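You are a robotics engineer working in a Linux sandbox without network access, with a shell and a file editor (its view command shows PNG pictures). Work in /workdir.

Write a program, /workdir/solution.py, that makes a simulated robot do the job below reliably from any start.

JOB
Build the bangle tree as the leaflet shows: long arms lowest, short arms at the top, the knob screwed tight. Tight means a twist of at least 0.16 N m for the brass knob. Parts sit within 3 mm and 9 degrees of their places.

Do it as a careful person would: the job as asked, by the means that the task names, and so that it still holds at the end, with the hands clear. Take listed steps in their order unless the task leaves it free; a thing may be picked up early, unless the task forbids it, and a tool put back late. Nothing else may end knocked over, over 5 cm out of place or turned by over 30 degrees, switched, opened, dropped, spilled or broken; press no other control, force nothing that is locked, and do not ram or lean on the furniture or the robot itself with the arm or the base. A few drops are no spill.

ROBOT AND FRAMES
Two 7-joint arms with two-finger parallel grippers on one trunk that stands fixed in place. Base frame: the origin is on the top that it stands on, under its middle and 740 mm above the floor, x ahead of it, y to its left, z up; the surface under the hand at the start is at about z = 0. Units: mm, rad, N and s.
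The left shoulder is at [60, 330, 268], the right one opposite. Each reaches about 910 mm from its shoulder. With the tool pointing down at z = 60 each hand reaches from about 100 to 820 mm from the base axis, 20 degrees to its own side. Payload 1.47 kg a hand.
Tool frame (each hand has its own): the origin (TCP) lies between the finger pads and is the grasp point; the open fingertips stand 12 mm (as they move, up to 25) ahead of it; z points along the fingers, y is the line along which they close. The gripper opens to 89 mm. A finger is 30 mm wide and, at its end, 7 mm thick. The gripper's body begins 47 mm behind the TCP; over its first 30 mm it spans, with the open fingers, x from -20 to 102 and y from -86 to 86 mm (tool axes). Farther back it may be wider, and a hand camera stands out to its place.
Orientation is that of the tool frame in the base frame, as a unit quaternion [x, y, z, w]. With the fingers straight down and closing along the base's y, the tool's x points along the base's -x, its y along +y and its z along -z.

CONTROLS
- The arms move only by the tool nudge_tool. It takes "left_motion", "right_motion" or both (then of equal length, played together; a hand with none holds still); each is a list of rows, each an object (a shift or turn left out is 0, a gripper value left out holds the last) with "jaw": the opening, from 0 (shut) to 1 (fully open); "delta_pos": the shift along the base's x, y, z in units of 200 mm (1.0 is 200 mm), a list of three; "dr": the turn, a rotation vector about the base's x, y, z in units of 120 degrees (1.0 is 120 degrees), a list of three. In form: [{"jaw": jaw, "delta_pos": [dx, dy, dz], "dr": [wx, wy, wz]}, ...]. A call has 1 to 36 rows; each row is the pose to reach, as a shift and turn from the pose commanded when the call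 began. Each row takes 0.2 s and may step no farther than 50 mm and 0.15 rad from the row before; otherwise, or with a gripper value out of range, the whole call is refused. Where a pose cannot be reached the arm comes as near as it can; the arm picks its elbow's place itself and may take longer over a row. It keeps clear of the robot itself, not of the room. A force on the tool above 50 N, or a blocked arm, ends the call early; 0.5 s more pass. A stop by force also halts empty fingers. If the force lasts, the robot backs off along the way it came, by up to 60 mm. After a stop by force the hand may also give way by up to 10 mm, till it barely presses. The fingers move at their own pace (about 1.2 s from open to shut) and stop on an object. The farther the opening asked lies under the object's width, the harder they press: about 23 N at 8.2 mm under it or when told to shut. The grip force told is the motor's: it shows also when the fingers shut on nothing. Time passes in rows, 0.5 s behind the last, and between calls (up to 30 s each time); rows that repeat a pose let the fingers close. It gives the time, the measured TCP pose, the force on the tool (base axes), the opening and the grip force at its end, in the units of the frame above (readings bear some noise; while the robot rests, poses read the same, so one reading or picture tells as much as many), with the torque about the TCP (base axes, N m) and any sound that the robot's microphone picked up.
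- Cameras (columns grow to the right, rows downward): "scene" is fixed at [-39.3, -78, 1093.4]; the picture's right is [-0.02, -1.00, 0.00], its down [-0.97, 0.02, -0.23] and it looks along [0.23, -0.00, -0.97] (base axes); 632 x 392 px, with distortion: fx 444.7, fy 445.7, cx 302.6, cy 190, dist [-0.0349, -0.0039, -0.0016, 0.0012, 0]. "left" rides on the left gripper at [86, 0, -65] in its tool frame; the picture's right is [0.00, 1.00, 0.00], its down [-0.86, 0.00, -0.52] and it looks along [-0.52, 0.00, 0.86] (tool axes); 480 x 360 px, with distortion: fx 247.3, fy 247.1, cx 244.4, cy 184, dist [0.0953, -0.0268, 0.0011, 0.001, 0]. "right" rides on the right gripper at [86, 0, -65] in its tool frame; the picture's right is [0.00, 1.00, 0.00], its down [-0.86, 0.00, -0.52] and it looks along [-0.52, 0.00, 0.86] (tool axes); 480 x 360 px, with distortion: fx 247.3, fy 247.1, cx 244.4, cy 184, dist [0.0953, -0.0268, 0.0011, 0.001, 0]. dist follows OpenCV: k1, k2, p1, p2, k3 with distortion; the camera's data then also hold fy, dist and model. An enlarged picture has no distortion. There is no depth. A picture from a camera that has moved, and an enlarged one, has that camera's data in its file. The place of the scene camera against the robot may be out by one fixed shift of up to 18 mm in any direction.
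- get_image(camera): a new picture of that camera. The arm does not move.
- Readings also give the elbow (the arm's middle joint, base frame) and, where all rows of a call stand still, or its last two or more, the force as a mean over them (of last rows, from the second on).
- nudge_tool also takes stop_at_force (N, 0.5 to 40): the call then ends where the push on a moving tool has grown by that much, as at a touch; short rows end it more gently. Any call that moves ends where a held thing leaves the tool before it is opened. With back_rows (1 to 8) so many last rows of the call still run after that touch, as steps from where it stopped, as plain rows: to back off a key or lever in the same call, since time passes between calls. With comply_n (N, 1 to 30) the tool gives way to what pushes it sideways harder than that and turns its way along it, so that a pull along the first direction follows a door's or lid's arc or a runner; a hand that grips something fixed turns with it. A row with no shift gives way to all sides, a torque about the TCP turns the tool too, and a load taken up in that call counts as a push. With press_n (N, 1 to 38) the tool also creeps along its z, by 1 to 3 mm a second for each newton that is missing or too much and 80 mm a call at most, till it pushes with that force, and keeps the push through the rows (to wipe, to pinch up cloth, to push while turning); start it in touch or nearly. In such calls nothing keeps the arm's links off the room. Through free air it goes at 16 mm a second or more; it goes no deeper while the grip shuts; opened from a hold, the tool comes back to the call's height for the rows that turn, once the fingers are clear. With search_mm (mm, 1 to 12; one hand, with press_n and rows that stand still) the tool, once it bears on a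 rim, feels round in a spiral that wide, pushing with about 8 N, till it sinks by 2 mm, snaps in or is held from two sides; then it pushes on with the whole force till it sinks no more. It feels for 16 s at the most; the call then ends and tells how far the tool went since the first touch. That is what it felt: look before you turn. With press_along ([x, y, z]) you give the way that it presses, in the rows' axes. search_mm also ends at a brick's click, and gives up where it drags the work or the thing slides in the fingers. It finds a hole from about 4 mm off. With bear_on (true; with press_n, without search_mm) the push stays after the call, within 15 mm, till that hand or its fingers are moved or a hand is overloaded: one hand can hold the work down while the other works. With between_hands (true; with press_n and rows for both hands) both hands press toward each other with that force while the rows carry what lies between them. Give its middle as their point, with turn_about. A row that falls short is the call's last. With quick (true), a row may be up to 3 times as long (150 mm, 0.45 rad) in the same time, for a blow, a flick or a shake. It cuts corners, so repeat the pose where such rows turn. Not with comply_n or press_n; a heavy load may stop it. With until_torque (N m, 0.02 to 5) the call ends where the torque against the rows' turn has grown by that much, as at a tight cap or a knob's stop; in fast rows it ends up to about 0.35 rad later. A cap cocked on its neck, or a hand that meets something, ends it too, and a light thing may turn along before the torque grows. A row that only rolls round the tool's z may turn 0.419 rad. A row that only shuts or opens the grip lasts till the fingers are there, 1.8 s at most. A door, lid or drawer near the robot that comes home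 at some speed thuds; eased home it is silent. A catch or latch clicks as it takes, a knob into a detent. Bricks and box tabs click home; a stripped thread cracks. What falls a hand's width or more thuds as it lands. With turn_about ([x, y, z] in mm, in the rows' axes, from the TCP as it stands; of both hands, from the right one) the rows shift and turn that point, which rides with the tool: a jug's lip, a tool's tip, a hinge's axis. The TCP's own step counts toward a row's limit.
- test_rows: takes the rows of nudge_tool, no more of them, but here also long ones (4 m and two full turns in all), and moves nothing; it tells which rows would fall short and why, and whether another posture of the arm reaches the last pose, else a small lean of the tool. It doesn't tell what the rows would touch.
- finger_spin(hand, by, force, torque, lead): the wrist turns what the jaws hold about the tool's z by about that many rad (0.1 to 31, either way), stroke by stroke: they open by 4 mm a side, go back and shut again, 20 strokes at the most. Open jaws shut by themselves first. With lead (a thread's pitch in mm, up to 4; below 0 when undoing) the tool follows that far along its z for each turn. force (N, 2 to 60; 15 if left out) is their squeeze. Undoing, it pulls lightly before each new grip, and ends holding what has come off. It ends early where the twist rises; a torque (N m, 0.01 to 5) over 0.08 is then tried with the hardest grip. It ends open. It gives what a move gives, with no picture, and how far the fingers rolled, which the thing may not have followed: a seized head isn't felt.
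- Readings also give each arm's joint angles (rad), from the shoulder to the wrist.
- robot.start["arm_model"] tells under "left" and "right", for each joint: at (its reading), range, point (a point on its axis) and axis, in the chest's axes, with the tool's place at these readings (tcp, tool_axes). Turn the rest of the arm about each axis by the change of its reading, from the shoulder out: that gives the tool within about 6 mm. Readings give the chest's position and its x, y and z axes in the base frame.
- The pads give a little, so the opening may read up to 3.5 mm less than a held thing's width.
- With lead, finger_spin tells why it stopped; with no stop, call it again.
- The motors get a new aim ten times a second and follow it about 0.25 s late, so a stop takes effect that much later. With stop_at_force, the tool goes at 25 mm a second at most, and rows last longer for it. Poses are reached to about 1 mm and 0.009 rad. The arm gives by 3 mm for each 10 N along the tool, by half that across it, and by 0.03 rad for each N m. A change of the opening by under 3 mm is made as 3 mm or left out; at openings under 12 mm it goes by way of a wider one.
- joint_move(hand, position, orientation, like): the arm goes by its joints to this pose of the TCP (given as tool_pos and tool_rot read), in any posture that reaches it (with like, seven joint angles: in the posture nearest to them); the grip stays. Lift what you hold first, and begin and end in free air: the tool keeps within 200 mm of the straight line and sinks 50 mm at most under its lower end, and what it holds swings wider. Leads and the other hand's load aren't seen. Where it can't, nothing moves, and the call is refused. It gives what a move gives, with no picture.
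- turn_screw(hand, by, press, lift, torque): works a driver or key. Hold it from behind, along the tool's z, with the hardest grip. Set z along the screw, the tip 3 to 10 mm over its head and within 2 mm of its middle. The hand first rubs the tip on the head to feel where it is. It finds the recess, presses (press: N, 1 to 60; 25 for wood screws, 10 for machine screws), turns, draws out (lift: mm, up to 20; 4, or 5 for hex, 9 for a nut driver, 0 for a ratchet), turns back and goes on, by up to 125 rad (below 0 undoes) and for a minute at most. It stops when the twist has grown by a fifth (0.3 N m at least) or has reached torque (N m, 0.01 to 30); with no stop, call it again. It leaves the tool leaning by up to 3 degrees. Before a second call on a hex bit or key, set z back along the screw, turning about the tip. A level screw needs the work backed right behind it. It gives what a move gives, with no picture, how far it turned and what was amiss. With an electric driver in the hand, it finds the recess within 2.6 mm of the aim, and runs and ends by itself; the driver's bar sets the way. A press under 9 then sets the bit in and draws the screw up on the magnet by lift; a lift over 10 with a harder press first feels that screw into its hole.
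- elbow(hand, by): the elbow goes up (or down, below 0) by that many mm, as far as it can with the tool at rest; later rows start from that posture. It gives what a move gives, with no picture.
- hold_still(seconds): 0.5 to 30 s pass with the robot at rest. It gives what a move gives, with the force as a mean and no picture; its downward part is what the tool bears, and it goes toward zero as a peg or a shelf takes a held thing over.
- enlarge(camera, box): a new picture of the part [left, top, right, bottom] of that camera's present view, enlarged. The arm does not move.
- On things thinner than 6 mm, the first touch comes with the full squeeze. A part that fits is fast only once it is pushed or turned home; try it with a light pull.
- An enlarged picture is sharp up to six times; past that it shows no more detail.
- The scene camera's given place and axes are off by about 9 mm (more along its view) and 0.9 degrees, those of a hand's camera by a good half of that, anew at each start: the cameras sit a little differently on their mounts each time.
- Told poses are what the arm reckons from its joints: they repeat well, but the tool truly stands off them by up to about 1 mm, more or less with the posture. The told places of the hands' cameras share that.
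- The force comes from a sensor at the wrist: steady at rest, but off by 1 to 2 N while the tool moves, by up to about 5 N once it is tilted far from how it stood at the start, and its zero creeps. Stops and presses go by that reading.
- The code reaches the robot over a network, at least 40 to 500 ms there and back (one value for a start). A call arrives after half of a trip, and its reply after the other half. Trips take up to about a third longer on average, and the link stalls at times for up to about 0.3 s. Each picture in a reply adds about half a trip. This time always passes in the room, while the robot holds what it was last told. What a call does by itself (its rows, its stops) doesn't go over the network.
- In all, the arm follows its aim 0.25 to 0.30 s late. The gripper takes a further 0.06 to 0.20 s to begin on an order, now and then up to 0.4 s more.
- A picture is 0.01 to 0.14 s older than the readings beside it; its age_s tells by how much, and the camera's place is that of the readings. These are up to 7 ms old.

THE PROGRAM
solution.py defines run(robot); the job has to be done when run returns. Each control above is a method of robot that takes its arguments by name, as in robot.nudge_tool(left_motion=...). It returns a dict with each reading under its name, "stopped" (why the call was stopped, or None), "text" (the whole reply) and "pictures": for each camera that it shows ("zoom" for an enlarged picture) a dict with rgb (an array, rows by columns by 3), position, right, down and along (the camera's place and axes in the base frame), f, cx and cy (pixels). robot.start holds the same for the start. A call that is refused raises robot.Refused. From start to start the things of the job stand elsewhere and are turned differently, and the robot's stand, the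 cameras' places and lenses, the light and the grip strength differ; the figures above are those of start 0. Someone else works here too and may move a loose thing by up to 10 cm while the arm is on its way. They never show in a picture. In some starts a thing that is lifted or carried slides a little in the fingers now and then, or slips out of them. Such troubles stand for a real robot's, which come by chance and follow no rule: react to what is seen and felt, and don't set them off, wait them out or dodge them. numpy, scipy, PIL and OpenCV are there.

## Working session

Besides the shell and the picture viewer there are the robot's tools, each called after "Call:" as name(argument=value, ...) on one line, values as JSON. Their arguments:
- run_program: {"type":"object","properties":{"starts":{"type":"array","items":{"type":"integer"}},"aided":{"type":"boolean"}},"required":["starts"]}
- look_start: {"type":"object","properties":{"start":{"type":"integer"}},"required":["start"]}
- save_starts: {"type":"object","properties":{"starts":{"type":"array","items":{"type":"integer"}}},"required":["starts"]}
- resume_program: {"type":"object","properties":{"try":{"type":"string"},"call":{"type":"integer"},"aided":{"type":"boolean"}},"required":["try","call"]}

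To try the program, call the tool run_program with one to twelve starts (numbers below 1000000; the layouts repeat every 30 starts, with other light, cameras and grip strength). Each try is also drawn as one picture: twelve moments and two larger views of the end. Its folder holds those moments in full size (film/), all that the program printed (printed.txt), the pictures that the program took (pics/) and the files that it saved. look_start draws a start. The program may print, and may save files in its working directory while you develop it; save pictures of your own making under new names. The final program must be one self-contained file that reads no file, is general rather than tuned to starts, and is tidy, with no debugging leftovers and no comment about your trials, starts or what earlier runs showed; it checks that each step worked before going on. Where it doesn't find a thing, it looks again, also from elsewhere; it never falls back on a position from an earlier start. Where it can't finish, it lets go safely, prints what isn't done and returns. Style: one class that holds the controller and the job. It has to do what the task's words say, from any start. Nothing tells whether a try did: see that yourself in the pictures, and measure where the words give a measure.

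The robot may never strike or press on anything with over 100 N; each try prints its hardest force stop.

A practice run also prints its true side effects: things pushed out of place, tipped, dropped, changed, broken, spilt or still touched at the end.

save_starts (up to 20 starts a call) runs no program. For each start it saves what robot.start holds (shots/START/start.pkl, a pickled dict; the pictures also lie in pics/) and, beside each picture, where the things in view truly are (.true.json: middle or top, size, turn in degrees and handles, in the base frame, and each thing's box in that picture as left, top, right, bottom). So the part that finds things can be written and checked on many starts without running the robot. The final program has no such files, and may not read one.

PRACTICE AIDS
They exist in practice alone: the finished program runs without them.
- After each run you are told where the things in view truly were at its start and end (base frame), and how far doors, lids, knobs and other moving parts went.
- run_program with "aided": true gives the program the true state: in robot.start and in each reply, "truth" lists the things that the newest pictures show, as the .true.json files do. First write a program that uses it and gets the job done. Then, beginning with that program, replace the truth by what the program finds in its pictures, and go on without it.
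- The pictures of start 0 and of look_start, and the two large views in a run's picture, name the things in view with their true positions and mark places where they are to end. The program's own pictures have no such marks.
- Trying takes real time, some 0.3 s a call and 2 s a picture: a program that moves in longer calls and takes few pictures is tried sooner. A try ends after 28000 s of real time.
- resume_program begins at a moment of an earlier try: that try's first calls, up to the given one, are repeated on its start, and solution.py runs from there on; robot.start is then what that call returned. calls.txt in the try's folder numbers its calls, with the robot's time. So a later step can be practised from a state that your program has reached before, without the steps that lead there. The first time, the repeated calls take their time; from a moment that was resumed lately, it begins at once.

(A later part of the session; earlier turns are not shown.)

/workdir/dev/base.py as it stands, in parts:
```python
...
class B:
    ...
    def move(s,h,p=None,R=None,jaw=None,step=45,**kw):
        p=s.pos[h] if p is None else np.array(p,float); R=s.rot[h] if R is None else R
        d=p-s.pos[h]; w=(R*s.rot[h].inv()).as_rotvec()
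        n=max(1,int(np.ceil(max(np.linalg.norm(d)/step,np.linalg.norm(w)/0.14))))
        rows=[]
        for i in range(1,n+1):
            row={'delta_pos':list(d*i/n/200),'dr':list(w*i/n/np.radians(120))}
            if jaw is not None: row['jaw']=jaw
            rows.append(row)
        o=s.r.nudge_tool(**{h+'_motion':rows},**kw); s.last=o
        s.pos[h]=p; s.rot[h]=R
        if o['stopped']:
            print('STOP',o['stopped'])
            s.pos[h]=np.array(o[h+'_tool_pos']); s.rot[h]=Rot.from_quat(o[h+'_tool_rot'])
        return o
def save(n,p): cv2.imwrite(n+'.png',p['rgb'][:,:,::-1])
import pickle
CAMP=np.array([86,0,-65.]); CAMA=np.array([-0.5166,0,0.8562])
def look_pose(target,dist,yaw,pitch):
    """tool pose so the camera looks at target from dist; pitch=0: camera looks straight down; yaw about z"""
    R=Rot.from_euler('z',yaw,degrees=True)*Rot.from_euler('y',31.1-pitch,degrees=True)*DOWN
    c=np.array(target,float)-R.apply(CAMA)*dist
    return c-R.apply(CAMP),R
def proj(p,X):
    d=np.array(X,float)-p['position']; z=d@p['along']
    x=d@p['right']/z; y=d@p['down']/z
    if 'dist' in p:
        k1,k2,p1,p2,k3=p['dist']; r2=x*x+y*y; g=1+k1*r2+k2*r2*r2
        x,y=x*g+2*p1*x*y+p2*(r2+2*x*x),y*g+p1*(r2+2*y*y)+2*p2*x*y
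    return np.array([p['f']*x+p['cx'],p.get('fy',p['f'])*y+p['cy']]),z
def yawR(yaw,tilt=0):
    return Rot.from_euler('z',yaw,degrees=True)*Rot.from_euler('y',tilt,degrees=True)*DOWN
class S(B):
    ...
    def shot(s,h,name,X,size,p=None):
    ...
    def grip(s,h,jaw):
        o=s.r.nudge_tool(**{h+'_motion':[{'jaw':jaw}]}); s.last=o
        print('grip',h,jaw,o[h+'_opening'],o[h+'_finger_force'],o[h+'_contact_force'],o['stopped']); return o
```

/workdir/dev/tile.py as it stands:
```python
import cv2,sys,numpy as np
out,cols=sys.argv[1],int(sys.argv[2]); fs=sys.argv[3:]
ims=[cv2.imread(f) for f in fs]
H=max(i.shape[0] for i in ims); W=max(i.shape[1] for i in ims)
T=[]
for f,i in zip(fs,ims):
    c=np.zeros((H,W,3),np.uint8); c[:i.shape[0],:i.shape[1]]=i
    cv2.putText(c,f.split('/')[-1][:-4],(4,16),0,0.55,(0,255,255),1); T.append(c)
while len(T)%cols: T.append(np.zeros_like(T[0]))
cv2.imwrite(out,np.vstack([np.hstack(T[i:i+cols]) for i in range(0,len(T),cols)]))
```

View /workdir/pics/a.png

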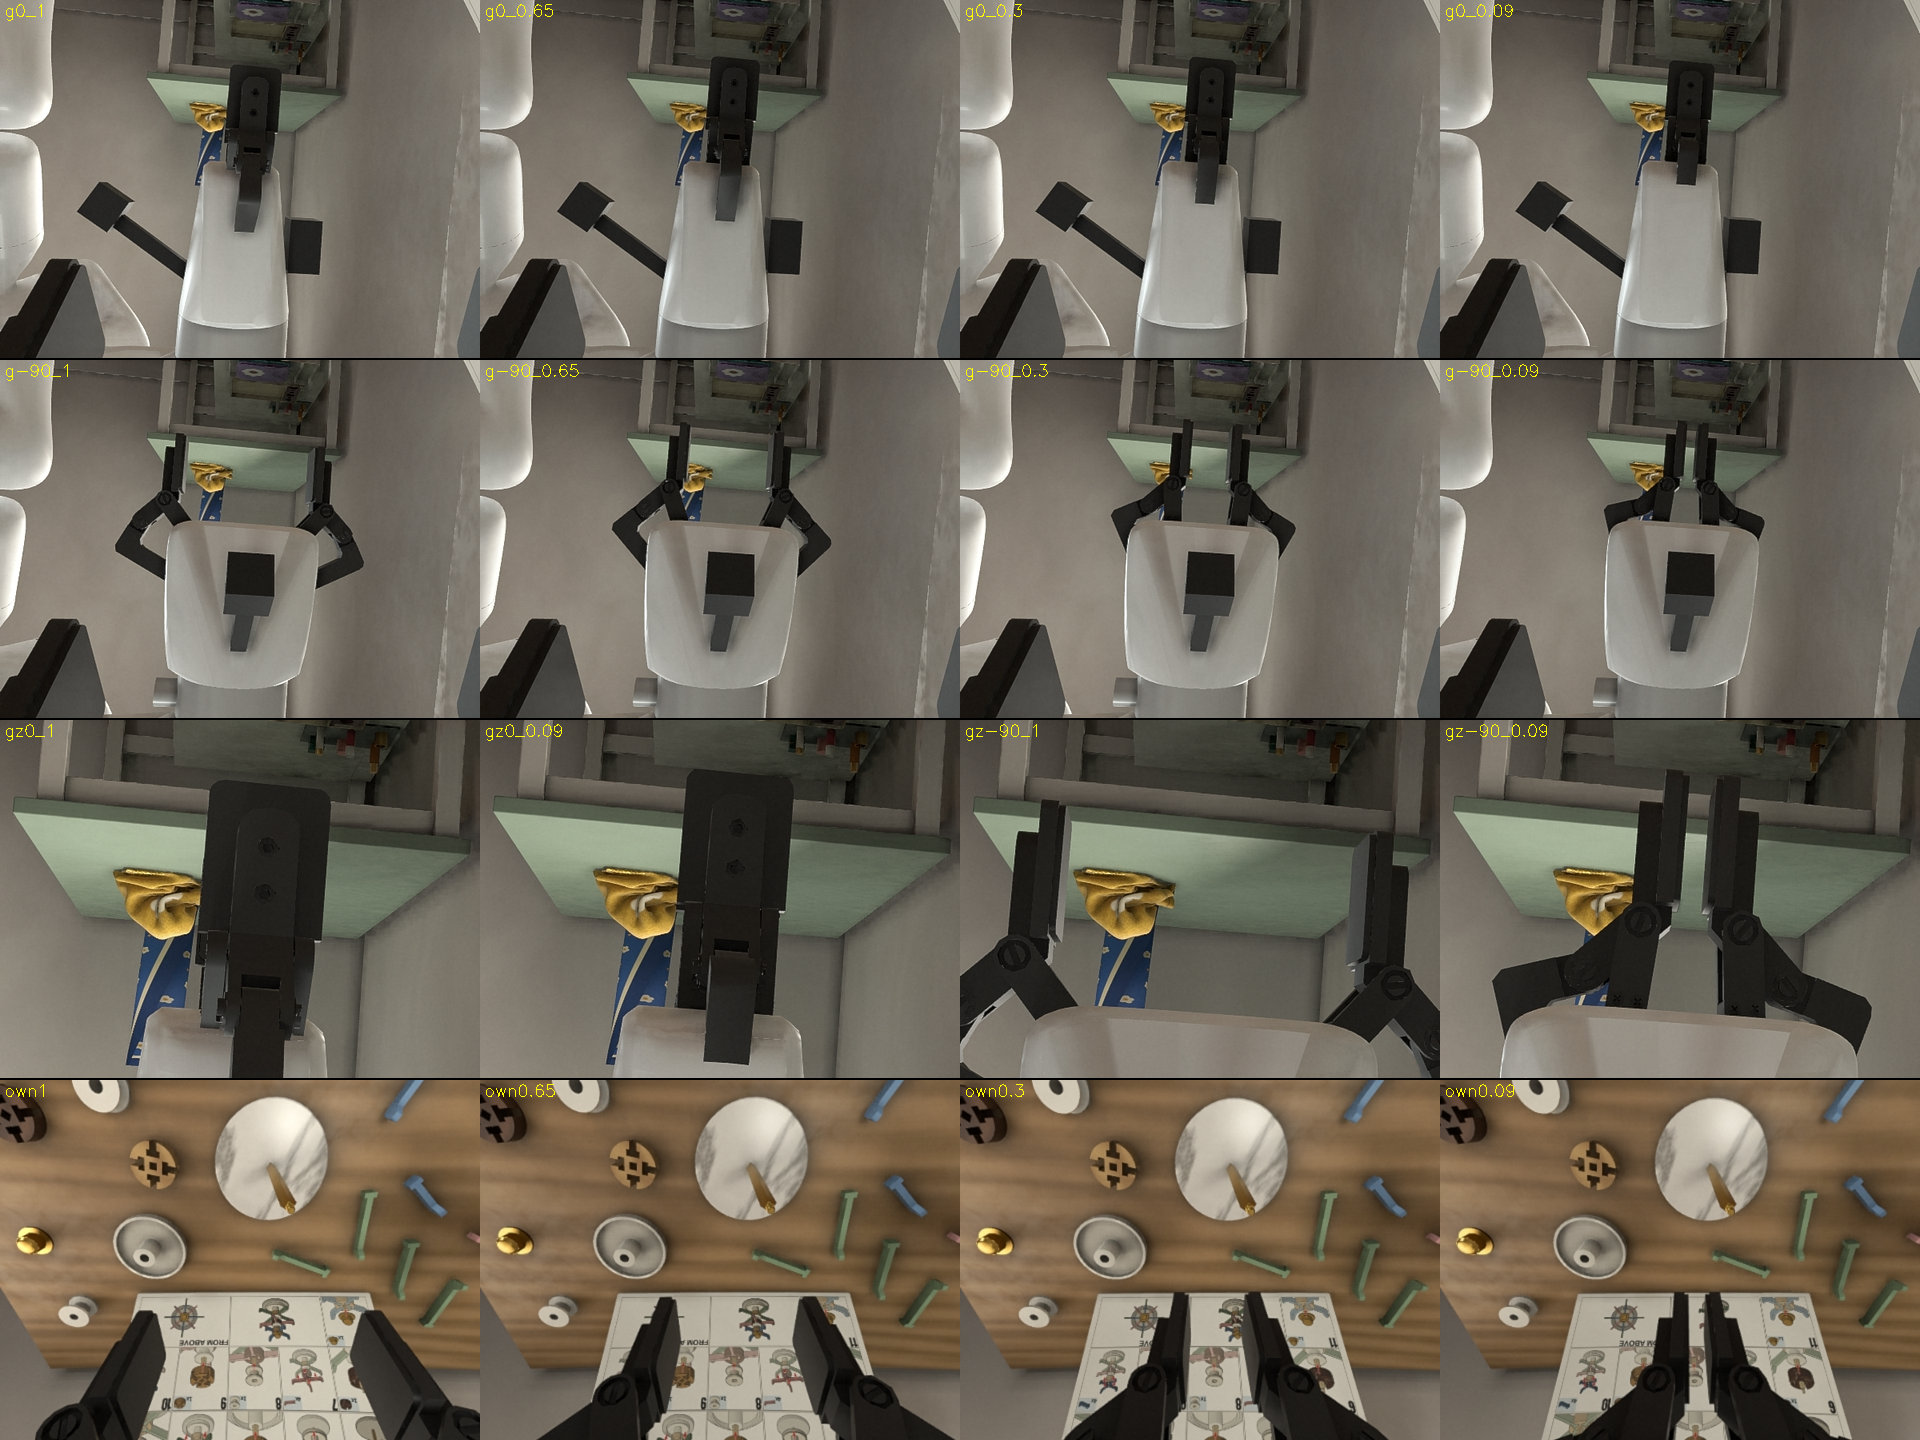

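```bash
cd /workdir; cat > dev/rect.py <<'E'
import numpy as np,cv2
def rectify(q,O,U,V,ur,vr,k,grid=10):
    u,v=np.meshgrid(np.arange(ur[0],ur[1],1/k),np.arange(vr[0],vr[1],1/k))
    X=np.array(O)+u[...,None]*np.array(U)+v[...,None]*np.array(V)
    d=X-q['position']; z=d@q['along']
    mx=(q['f']*(d@q['right'])/z+q['cx']).astype(np.float32); my=(q['f']*(d@q['down'])/z+q['cy']).astype(np.float32)
    im=cv2.remap(q['rgb'][:,:,::-1].copy(),mx,my,cv2.INTER_CUBIC)
    im=(255*(im/255.)**0.7).astype(np.uint8)
    ov=im.copy()
    for a in range(int(np.ceil(ur[0]/grid))*grid,int(ur[1]),grid):
        x=int(round((a-ur[0])*k)); cv2.line(ov,(x,0),(x,im.shape[0]),(0,255,255) if a else (0,0,255),1)
    for a in range(int(np.ceil(vr[0]/grid))*grid,int(vr[1]),grid):
        y=int(round((a-vr[0])*k)); cv2.line(ov,(0,y),(im.shape[1],y),(0,255,255) if a else (0,0,255),1)
    im=cv2.addWeighted(im,0.7,ov,0.3,0)
    for a in range(int(np.ceil(ur[0]/grid/2))*grid*2,int(ur[1]),grid*2):
        cv2.putText(im,str(a),(int((a-ur[0])*k)-8,12),0,0.38,(0,255,0))
    for a in range(int(np.ceil(vr[0]/grid/2))*grid*2,int(vr[1]),grid*2):
        cv2.putText(im,str(a),(0,int((a-vr[0])*k)+4),0,0.38,(0,255,0))
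    return im
E
cat > /tmp/a.py <<'E'
import sys; sys.path.insert(0,'dev')
from rect import *; import pickle
from scipy.spatial.transform import Rotation as Rot
S=pickle.load(open('runs/007_start0/store.pkl','rb'))
out=[]
for n,ax in(('g0_0.09',0),('g-90_1',1),('g-90_0.09',1)):
    p,q,o=S[n]; R=Rot.from_quat(o['right_tool_rot']).as_matrix()
    out.append(rectify(q,o['right_tool_pos'],R[:,ax],R[:,2],(-100,120),(-190,40),3))
cv2.imwrite('pics/a.png',np.hstack(out))
E
python3 /tmp/a.py
```

```text
(no output)
```

View /workdir/pics/a.png

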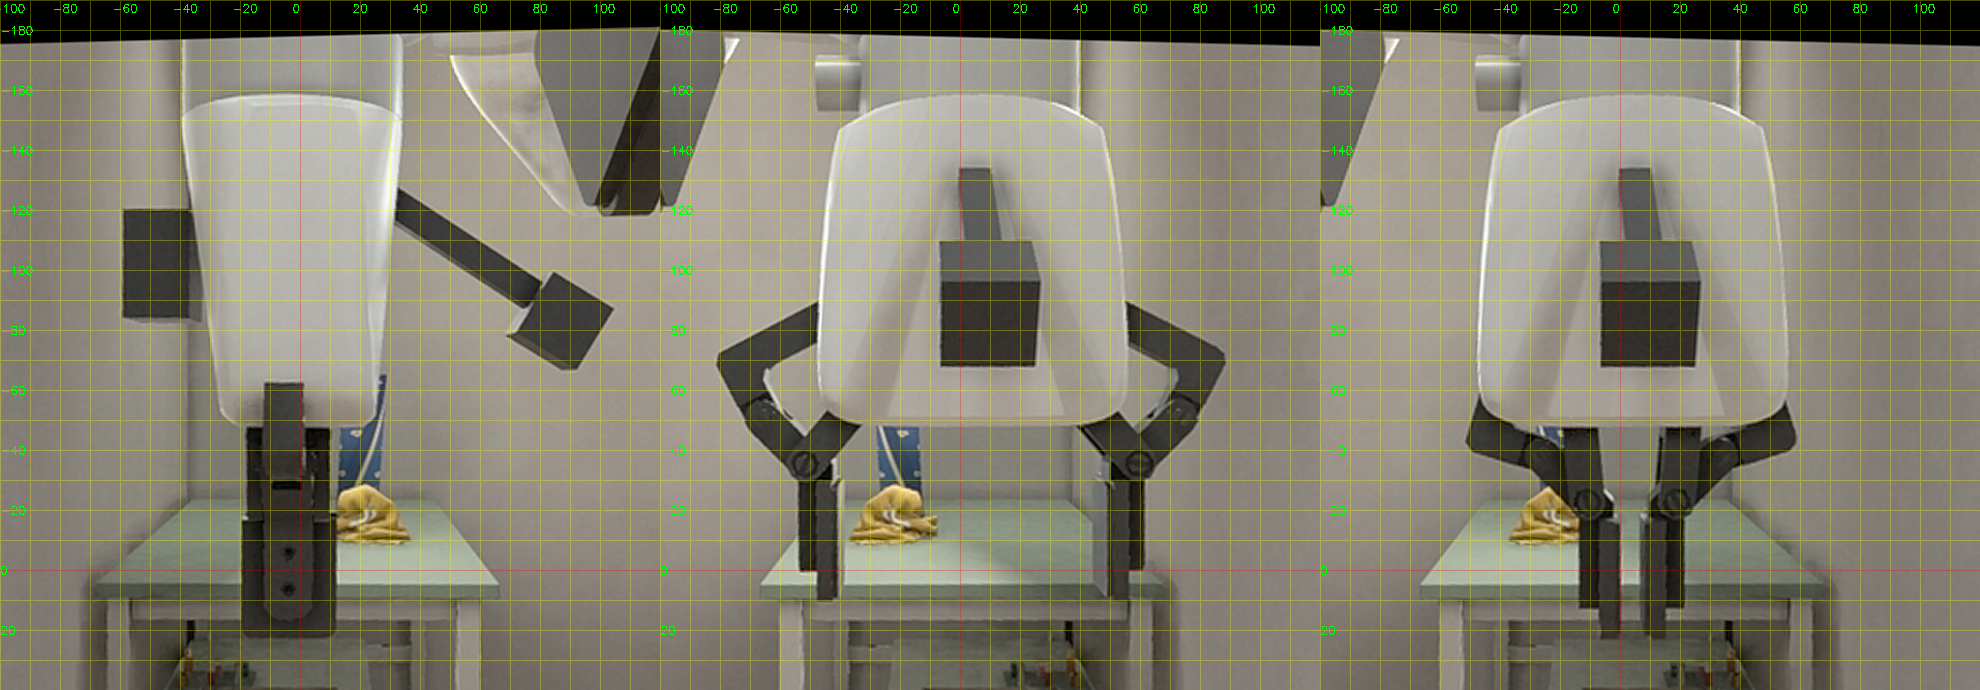

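```bash
cd /workdir; cat >> dev/base.py <<'E'
def tip(op): # fingertip lead at an opening
    return float(np.interp(op,[0,8,27,58,89],[24.0,24.2,23.8,20.5,11.6]))
E
cat dev/base.py > solution.py; cat >> solution.py <<'E'
def run(robot):
    b=S(robot)
    b.move('right',[330,-380,340])
    # left picks long arm, camera on the head side
    b.move('left',[375,70,150],yawR(3),jaw=0.3)
    save('pre',robot.get_image(camera='left')['pictures']['left'])
    b.move('left',[375,70,28]); b.grip('left',0)
    b.move('left',[375,70,250]); 
    b.shot('left','inhand',b.pos['left']+[-20,0,-10],80)
    T=np.array([380,120,330.]); b.move('left',T,yawR(0))
    p,R=look_pose(T+[0,0,-20],200,90,90); print(p); b.move('right',[380,-200,400]); o=b.move('right',p,R)
    pp=b.shot('right','side',T+[10,0,-15],130); b.shot('right','sidehead',T+[-30,0,-20],50,pp)
    b.move('left',T,yawR(90)); b.shot('right','back',T+[0,-35,-20],40)
    b.move('left',T,Rot.from_euler('x',-75,degrees=True)*yawR(0)); pp=b.shot('right','under',T+[10,-28,0],130); b.shot('right','underhead',T+[-30,-28,-5],50,pp)
    b.move('left',T,yawR(3)); b.move('left',[375,70,150]); b.move('left',[375,70,28.5]); b.grip('left',0.3); b.move('left',[375,70,330])
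    b.move('left',[380,300,330],yawR(0),jaw=1)
    b.move('right',[330,-250,340],yawR(0))
    p,R=look_pose([380,-120,320],200,-90,90); b.move('left',p,R)
    for n,X,z,w in [('hub',[301,-228],25,58),('spool',[219,-268],42,48),('knob',[408,-433],36,28)]:
        b.move('right',[*X,200],yawR(0) if n!='spool' else yawR(90),jaw=(w+20)/89)
        save('pre'+n,robot.get_image(camera='right')['pictures']['right'])
        b.move('right',[*X,z]); b.grip('right',0); b.move('right',[*X,330]); 
        b.shot('right','in'+n,b.pos['right']+[0,0,-10],80)
        T=np.array([380,-140,320.])
        b.move('right',T,yawR(0)); b.shot('left',n+'side0',T+[0,0,-20],80)
        b.move('right',T,yawR(90)); b.shot('left',n+'side',T+[0,0,-20],80)
        b.move('right',T,Rot.from_euler('x',65,degrees=True)*yawR(0)); b.shot('left',n+'under',T+[0,25,-10],80)
        b.move('right',T,yawR(0)); b.move('right',[*X,330],yawR(0) if n!='spool' else yawR(90)); b.move('right',[*X,z+0.5]); b.grip('right',(w+20)/89); b.move('right',[*X,250])
E
```

```text
(no output)
```

Call:
run_program(starts=[0], aided=true)

```text
start 0: the program ran to its end; ended at 141 s after 92 calls; force stops 0; side effects: none; picture: runs/008_start0/film.png
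truly, at the start (base frame, mm): marble foot middle [303.0, -72.0, 98.0], turned 58.0 degrees; pin dish middle [429.0, -261.0, 20.0], turned 165.0 degrees; pale hub middle [118.0, -210.0, 11.0], turned 179.0 degrees; long arm middle [454.0, -16.0, 14.0], turned -113.0 degrees; long arm middle [391.0, 71.0, 14.0], turned 3.0 degrees; long arm middle [469.0, 154.0, 14.0], turned 4.0 degrees; long arm middle [541.0, 238.0, 14.0], turned 171.0 degrees; spool middle [551.0, -411.0, 16.0], turned -8.0 degrees; dark hub middle [248.0, -384.0, 11.0], turned 7.0 degrees; medium arm middle [426.0, 267.0, 14.0], turned -115.0 degrees; medium arm middle [331.0, 296.0, 14.0], turned -159.0 degrees; medium arm middle [122.0, -5.0, 14.0], turned -1.0 degrees; medium arm middle [121.0, 60.0, 14.0], turned 18.0 degrees; spool middle [219.0, -268.0, 16.0], turned -12.0 degrees; pale hub middle [301.0, -228.0, 11.0], turned 79.0 degrees; short arm middle [226.0, 81.0, 14.0], turned -29.0 degrees
truly, at the end (base frame, mm): marble foot middle [303.0, -72.0, 98.0], turned 58.0 degrees; pin dish middle [429.0, -261.0, 20.0], turned 165.0 degrees; pale hub middle [118.0, -210.0, 11.0], turned 179.0 degrees; long arm middle [454.0, -16.0, 14.0], turned -113.0 degrees; long arm middle [391.0, 71.0, 14.0], turned 3.0 degrees; long arm middle [469.0, 154.0, 14.0], turned 4.0 degrees; long arm middle [541.0, 238.0, 14.0], turned 171.0 degrees; spool middle [551.0, -411.0, 16.0], turned -8.0 degrees; dark hub middle [248.0, -384.0, 11.0], turned 7.0 degrees; medium arm middle [426.0, 267.0, 14.0], turned -115.0 degrees; medium arm middle [331.0, 296.0, 14.0], turned -159.0 degrees; medium arm middle [122.0, -5.0, 14.0], turned -1.0 degrees; medium arm middle [121.0, 60.0, 14.0], turned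 18.0 degrees; spool middle [219.0, -268.0, 16.0], turned -12.0 degrees; pale hub middle [301.0, -235.0, 11.0], turned 78.0 degrees; short arm middle [226.0, 81.0, 14.0], turned -29.0 degrees
grip left 0 8.0 22.8 [0.1, -0.2, 0.1] None
[380.          20.08382768 350.04595495]
grip left 0.3 27.2 0.0 [0.1, 0.1, 0.1] None
grip right 0 58.5 22.7 [0.0, 0.0, -0.3] None
grip right 0.8764044943820225 78.0 0.0 [0.3, -0.1, -0.2] None
grip right 0 0.0 18.6 [0.2, -0.1, -0.1] None
grip right 0.7640449438202247 67.5 0.1 [0.1, -0.1, -0.1] None
grip right 0 0.0 16.8 [0.0, 0.0, 0.0] None
grip right 0.5393258426966292 48.5 0.1 [-0.2, 0.0, -0.1] None
```

```bash
cd /workdir; R=runs/008_start0; python3 dev/tile.py pics/a.png 3 $R/{pre,inhand,side,sidehead,back,under,underhead}.png;  python3 dev/tile.py pics/b.png 4 $R/{prehub,inhub,hubside,hubunder,prespool,inspool,spoolside0,spoolunder,preknob,inknob,knobside,knobunder}.png; cat $R/calls.txt | sed -n 40,70p
```

```text
40 56.5 s nudge_tool
41 56.7 s get_image
42 57.1 s enlarge
43 60.9 s nudge_tool
44 61.1 s get_image
45 61.4 s enlarge
46 64.1 s nudge_tool
47 66.2 s nudge_tool
48 68.4 s nudge_tool
49 70.0 s nudge_tool
50 71.7 s nudge_tool
51 74.9 s nudge_tool
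52 75.1 s get_image
53 76.4 s nudge_tool
54 79.2 s nudge_tool
55 81.3 s nudge_tool
56 81.5 s get_image
57 81.8 s enlarge
58 85.1 s nudge_tool
59 85.3 s get_image
60 85.6 s enlarge
61 88.9 s nudge_tool
62 89.1 s get_image
63 89.4 s enlarge
64 93.1 s nudge_tool
65 93.3 s get_image
66 93.7 s enlarge
67 96.4 s nudge_tool
68 99.8 s nudge_tool
69 102.7 s nudge_tool
70 105.5 s nudge_tool
```

View /workdir/pics/a.png

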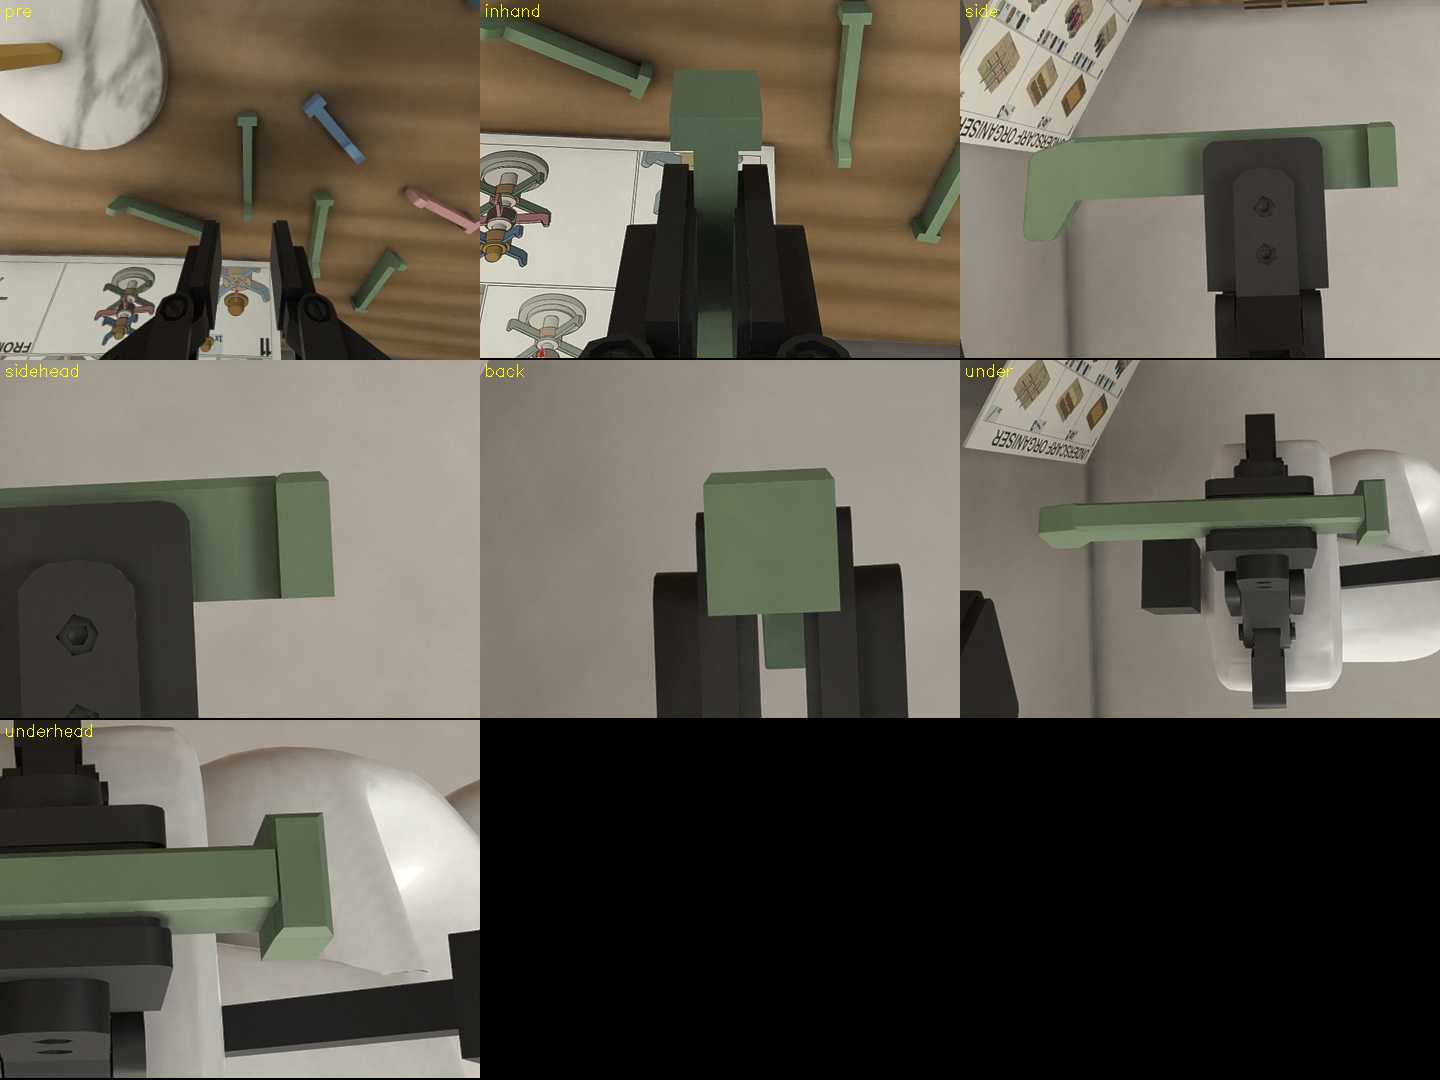

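View /workdir/pics/b.png

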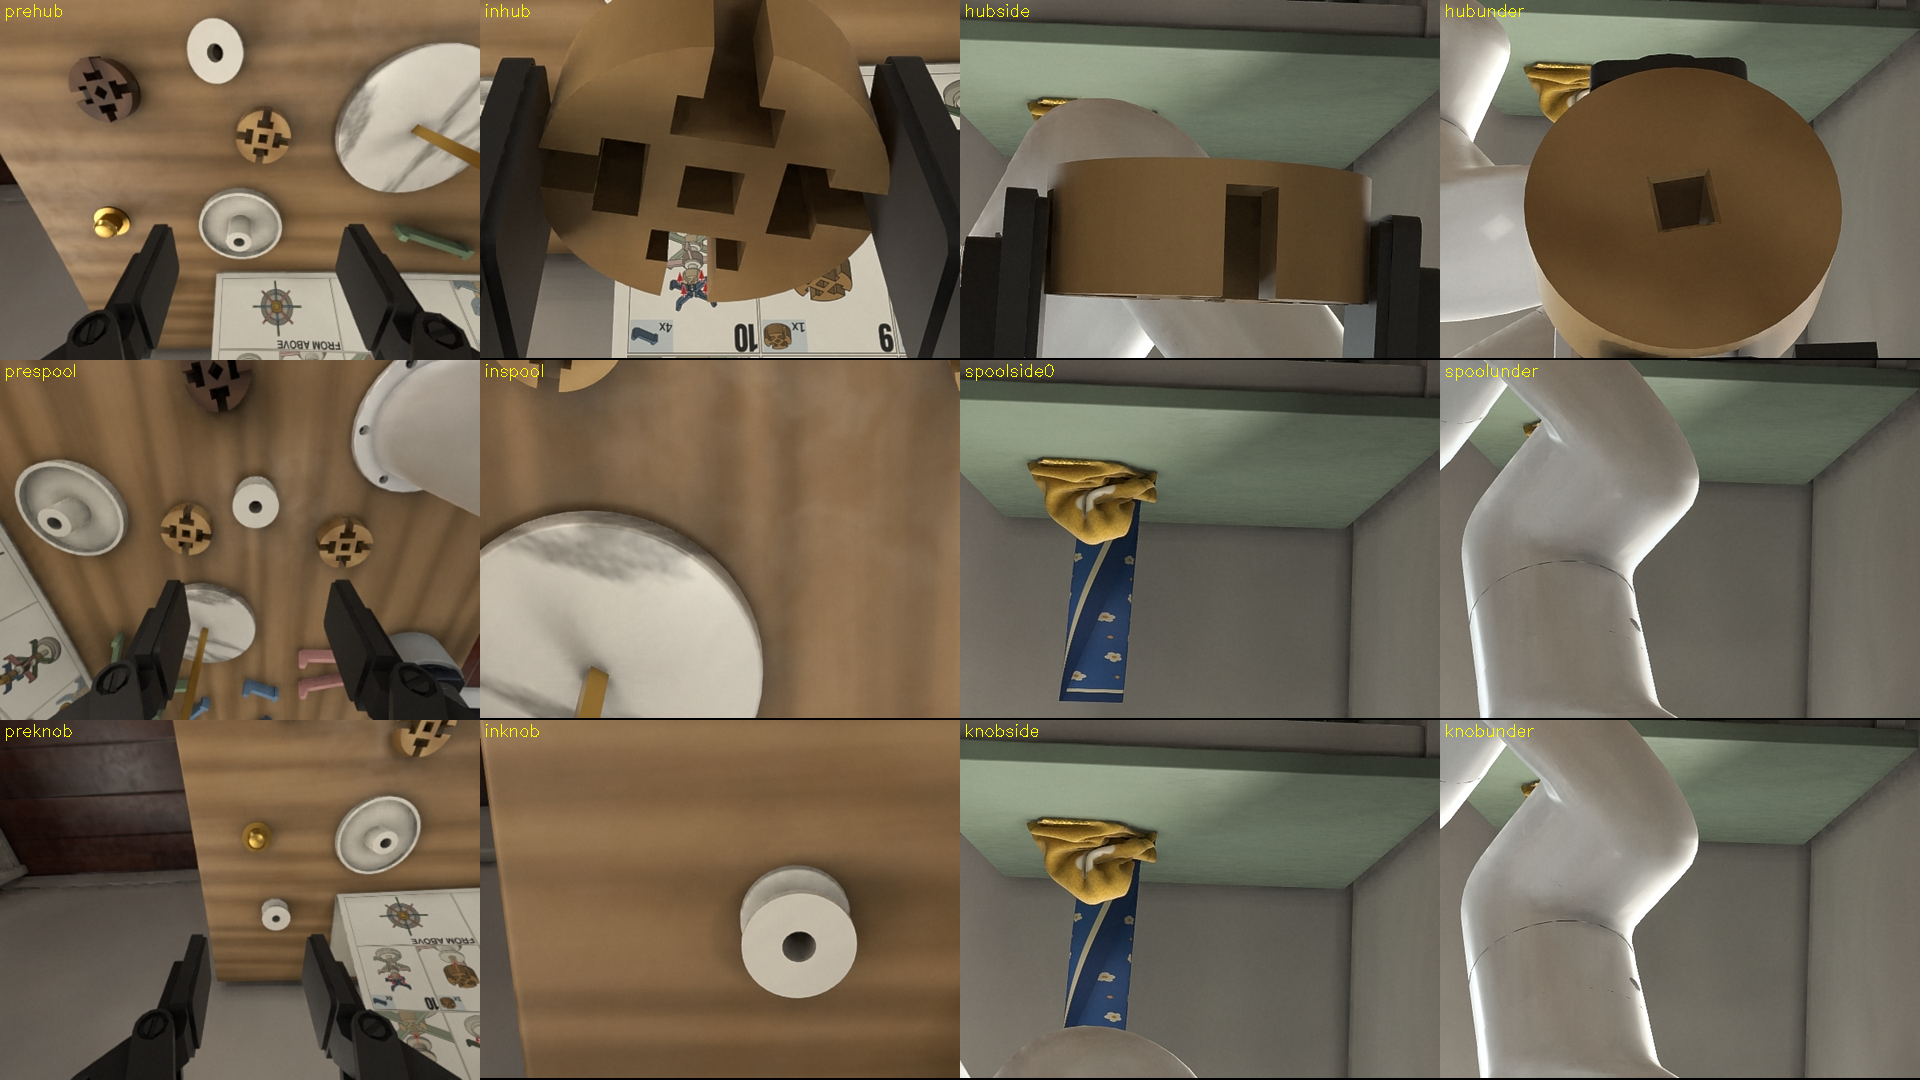

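```bash
cd /workdir; python3 - <<'E'
s=open('dev/base.py').read()
s=s.replace("""        s.pos[h]=p; s.rot[h]=R
        if o['stopped']:
            print('STOP',o['stopped'])
            s.pos[h]=np.array(o[h+'_tool_pos']); s.rot[h]=Rot.from_quat(o[h+'_tool_rot'])
""","""        s.pos[h]=p; s.rot[h]=R
        e=np.linalg.norm(p-o[h+'_tool_pos'])
        if o['stopped'] or e>2.5:
            print('STOP',o['stopped'],e,[l for l in o['text'].split('\\n') if not l.startswith(('left_','right_','chest','time'))])
            s.pos[h]=np.array(o[h+'_tool_pos']); s.rot[h]=Rot.from_quat(o[h+'_tool_rot'])
""")
open('dev/base.py','w').write(s)
E
cat dev/base.py > solution.py; cat >> solution.py <<'E'
def run(robot):
    b=S(robot)
    def test(h,pts):
        rows=[{'delta_pos':list((np.array(p)-b.pos[h])/200),'dr':list((R*b.rot[h].inv()).as_rotvec()/np.radians(120))} for p,R in pts]
        try:
            o=robot.test_rows(**{h+'_motion':rows}); print({k:v for k,v in o.items() if k not in('truth',)})
        except robot.Refused as e: print('refused',e)
    test('right',[([300,-330,100],yawR(0)),([250,-330,100],yawR(0)),([220,-330,100],yawR(0)),([190,-330,100],yawR(0)),([160,-330,100],yawR(0))])
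    test('right',[([300,-330,100],yawR(90)),([300,-330,100],yawR(170))])
    test('right',[([300,-330,100],yawR(-90)),([300,-330,100],yawR(-170))])
    test('right',[([300,-330,100],yawR(0))])
    test('left',[([100,-200,200],yawR(0)),([100,-200,30],yawR(0))])
    b.move('left',[380,300,330],yawR(0),jaw=1)
    b.move('right',[330,-250,340],yawR(0))
    p,R=look_pose([380,-120,320],220,-90,90); b.move('left',p,R)
    for n,X,z,w in [('spool',[551,-411],42,48),('knob',[408,-433],34,28),('dish',[429,-261],42,34)]:
        yw=0
        b.move('right',[*X,200],yawR(yw),jaw=(w+20)/89)
        save('pre'+n,robot.get_image(camera='right')['pictures']['right'])
        b.move('right',[*X,z]); b.grip('right',0); o=b.move('right',[*X,330]); print(robot.hold_still(seconds=1)['right_contact_force'])
        b.shot('right','in'+n,b.pos['right']+[0,0,-10],80)
        T=np.array([380,-140,320.]); sz=80 if n!='dish' else 140
        b.move('right',T,yawR(0)); b.shot('left',n+'side0',T+[0,0,-20],sz)
        b.move('right',T,yawR(90)); b.shot('left',n+'side',T+[0,0,-20],sz)
        b.move('right',T,Rot.from_euler('x',65,degrees=True)*yawR(0)); b.shot('left',n+'under',T+[0,25,-10],sz)
        b.move('right',T,yawR(0)); b.move('right',[*X,330],yawR(yw)); b.move('right',[*X,z+0.5]); b.grip('right',(w+20)/89); b.move('right',[*X,250])
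    b.move('left',[380,300,330],yawR(0),jaw=1)
    b.move('right',[303,-72,260],yawR(58),jaw=0.3); b.move('right',[303,-72,180]); b.grip('right',0)
    print(robot.hold_still(seconds=1)['right_contact_force'])
    b.move('right',[303,-72,186],step=3); print(robot.hold_still(seconds=1)['right_contact_force'])
    b.move('right',[240,-100,186],yawR(0),step=10); b.move('right',[240,-100,180],step=2); b.grip('right',0.3); b.move('right',[240,-100,300])
E
```

```text
(no output)
```

Call:
run_program(starts=[0], aided=true)

```text
start 0: the program ran to its end; ended at 125 s after 85 calls; force stops 0; side effects: none; picture: runs/009_start0/film.png
truly, at the start (base frame, mm): marble foot middle [303.0, -72.0, 98.0], turned 58.0 degrees; pin dish middle [429.0, -261.0, 20.0], turned 165.0 degrees; pale hub middle [118.0, -210.0, 11.0], turned 179.0 degrees; long arm middle [454.0, -16.0, 14.0], turned -113.0 degrees; long arm middle [391.0, 71.0, 14.0], turned 3.0 degrees; long arm middle [469.0, 154.0, 14.0], turned 4.0 degrees; long arm middle [541.0, 238.0, 14.0], turned 171.0 degrees; spool middle [551.0, -411.0, 16.0], turned -8.0 degrees; dark hub middle [248.0, -384.0, 11.0], turned 7.0 degrees; medium arm middle [426.0, 267.0, 14.0], turned -115.0 degrees; medium arm middle [331.0, 296.0, 14.0], turned -159.0 degrees; medium arm middle [122.0, -5.0, 14.0], turned -1.0 degrees; medium arm middle [121.0, 60.0, 14.0], turned 18.0 degrees; spool middle [219.0, -268.0, 16.0], turned -12.0 degrees; pale hub middle [301.0, -228.0, 11.0], turned 79.0 degrees; short arm middle [226.0, 81.0, 14.0], turned -29.0 degrees
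truly, at the end (base frame, mm): marble foot middle [241.0, -100.0, 98.0], turned 0.0 degrees; pin dish middle [429.0, -262.0, 20.0], turned 158.0 degrees; pale hub middle [118.0, -210.0, 11.0], turned 179.0 degrees; long arm middle [454.0, -16.0, 14.0], turned -113.0 degrees; long arm middle [391.0, 71.0, 14.0], turned 3.0 degrees; long arm middle [469.0, 154.0, 14.0], turned 4.0 degrees; long arm middle [541.0, 238.0, 14.0], turned 171.0 degrees; spool middle [552.0, -411.0, 16.0], turned -10.0 degrees; dark hub middle [248.0, -384.0, 11.0], turned 7.0 degrees; medium arm middle [426.0, 267.0, 14.0], turned -115.0 degrees; medium arm middle [331.0, 296.0, 14.0], turned -159.0 degrees; medium arm middle [122.0, -5.0, 14.0], turned -1.0 degrees; medium arm middle [121.0, 60.0, 14.0], turned 18.0 degrees; spool middle [219.0, -268.0, 16.0], turned -12.0 degrees; pale hub middle [301.0, -228.0, 11.0], turned 79.0 degrees; short arm middle [226.0, 81.0, 14.0], turned -29.0 degrees
 and 0.0 rad; no clear posture reaches the last pose from here)", 'right hand would fall short': "row 3, 4, 5 (row 3: the arm would meet the robot's body; short by 18.0 mm and 0.0 rad; no clear posture reaches the last pose from here)", 'pictures': {}}
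{'stopped': None, 'text': 'right hand would fall short: row 1, 2 (row 1: joint 2, 7 at its end (1 is at the shoulder); short by 68.0 mm and 0.384 rad; another posture of the arm reaches the last pose)', 'right hand would fall short': 'row 1, 2 (row 1: joint 2, 7 at its end (1 is at the shoulder); short by 68.0 mm and 0.384 rad; another posture of the arm reaches the last pose)', 'pictures': {}}
{'stopped': None, 'text': 'every row is in reach', 'every row is in reach': '', 'pictures': {}}
{'stopped': None, 'text': 'every row is in reach', 'every row is in reach': '', 'pictures': {}}
{'stopped': None, 'text': 'left hand would fall short: row 1, 2 (row 1: the arm would meet the other arm; short by 23.0 mm and 0.0 rad; no clear posture reaches the last pose from here; it does with the tool turned by [-0.262, 0.0, 0.0] rad about the base axes)', 'left hand would fall short': 'row 1, 2 (row 1: the arm would meet the other arm; short by 23.0 mm and 0.0 rad; no clear posture reaches the last pose from here; it does with the tool turned by [-0.262, 0.0, 0.0] rad about the base axes)', 'pictures': {}}
STOP None 13.064528911704826 ['left hand out of reach, approached as far as the arm can: row 13 (row 13: joint 2, 7 at its end (1 is at the shoulder); short by 14.0 mm and 0.087 rad)', "left joints allow a turn about the tool's z of: [0.0, -6.283]"]
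grip right 0 47.2 22.5 [0.1, 0.1, -0.2] None
[-0.1, -0.3, -0.6]
grip right 0.7640449438202247 68.0 0.1 [0.2, 0.2, -0.5] None
grip right 0 28.8 22.5 [-0.3, -0.6, 0.7] None
[0.1, -0.1, -1.1]
STOP None 4.053393639902249 ["right joints allow a turn about the tool's z of: [5.411, -0.524]"]
grip right 0.5393258426966292 47.5 0.1 [0.0, 0.2, 0.2] None
STOP None 3.9711459303329444 ["right joints allow a turn about the tool's z of: [6.283, -0.698]"]
grip right 0 29.5 23.1 [-0.6, 0.4, 0.6] None
[0.0, -0.3, -0.9]
grip right 0.6067415730337079 54.0 0.1 [0.0, 0.0, 0.1] None
grip right 0 8.8 22.9 [-1.8, 1.0, -0.3] None
[-1.9, 1.0, -0.2]
STOP None 3.221800738717411 ["right joints allow a turn about the tool's z of: [6.283, -0.698]"]
[0.5, 0.0, -9.0]
STOP None 2.5787593916455234 ["right joints allow a turn about the tool's z of: [6.109, -1.92]"]
grip right 0.3 26.8 0.1 [0.1, 0.1, -0.4] None
```

```bash
cd /workdir; R=runs/009_start0; head -3 $R/printed.txt; python3 dev/tile.py pics/b.png 4 $R/{inspool,spoolside0,spoolside,spoolunder,inknob,knobside0,knobside,knobunder,indish,dishside0,dishside,dishunder}.png
```

```text
{'stopped': None, 'text': "right hand would fall short: row 3, 4, 5 (row 3: the arm would meet the robot's body; short by 18.0 mm and 0.0 rad; no clear posture reaches the last pose from here)", 'right hand would fall short': "row 3, 4, 5 (row 3: the arm would meet the robot's body; short by 18.0 mm and 0.0 rad; no clear posture reaches the last pose from here)", 'pictures': {}}
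{'stopped': None, 'text': 'right hand would fall short: row 1, 2 (row 1: joint 2, 7 at its end (1 is at the shoulder); short by 68.0 mm and 0.384 rad; another posture of the arm reaches the last pose)', 'right hand would fall short': 'row 1, 2 (row 1: joint 2, 7 at its end (1 is at the shoulder); short by 68.0 mm and 0.384 rad; another posture of the arm reaches the last pose)', 'pictures': {}}
{'stopped': None, 'text': 'every row is in reach', 'every row is in reach': '', 'pictures': {}}
```

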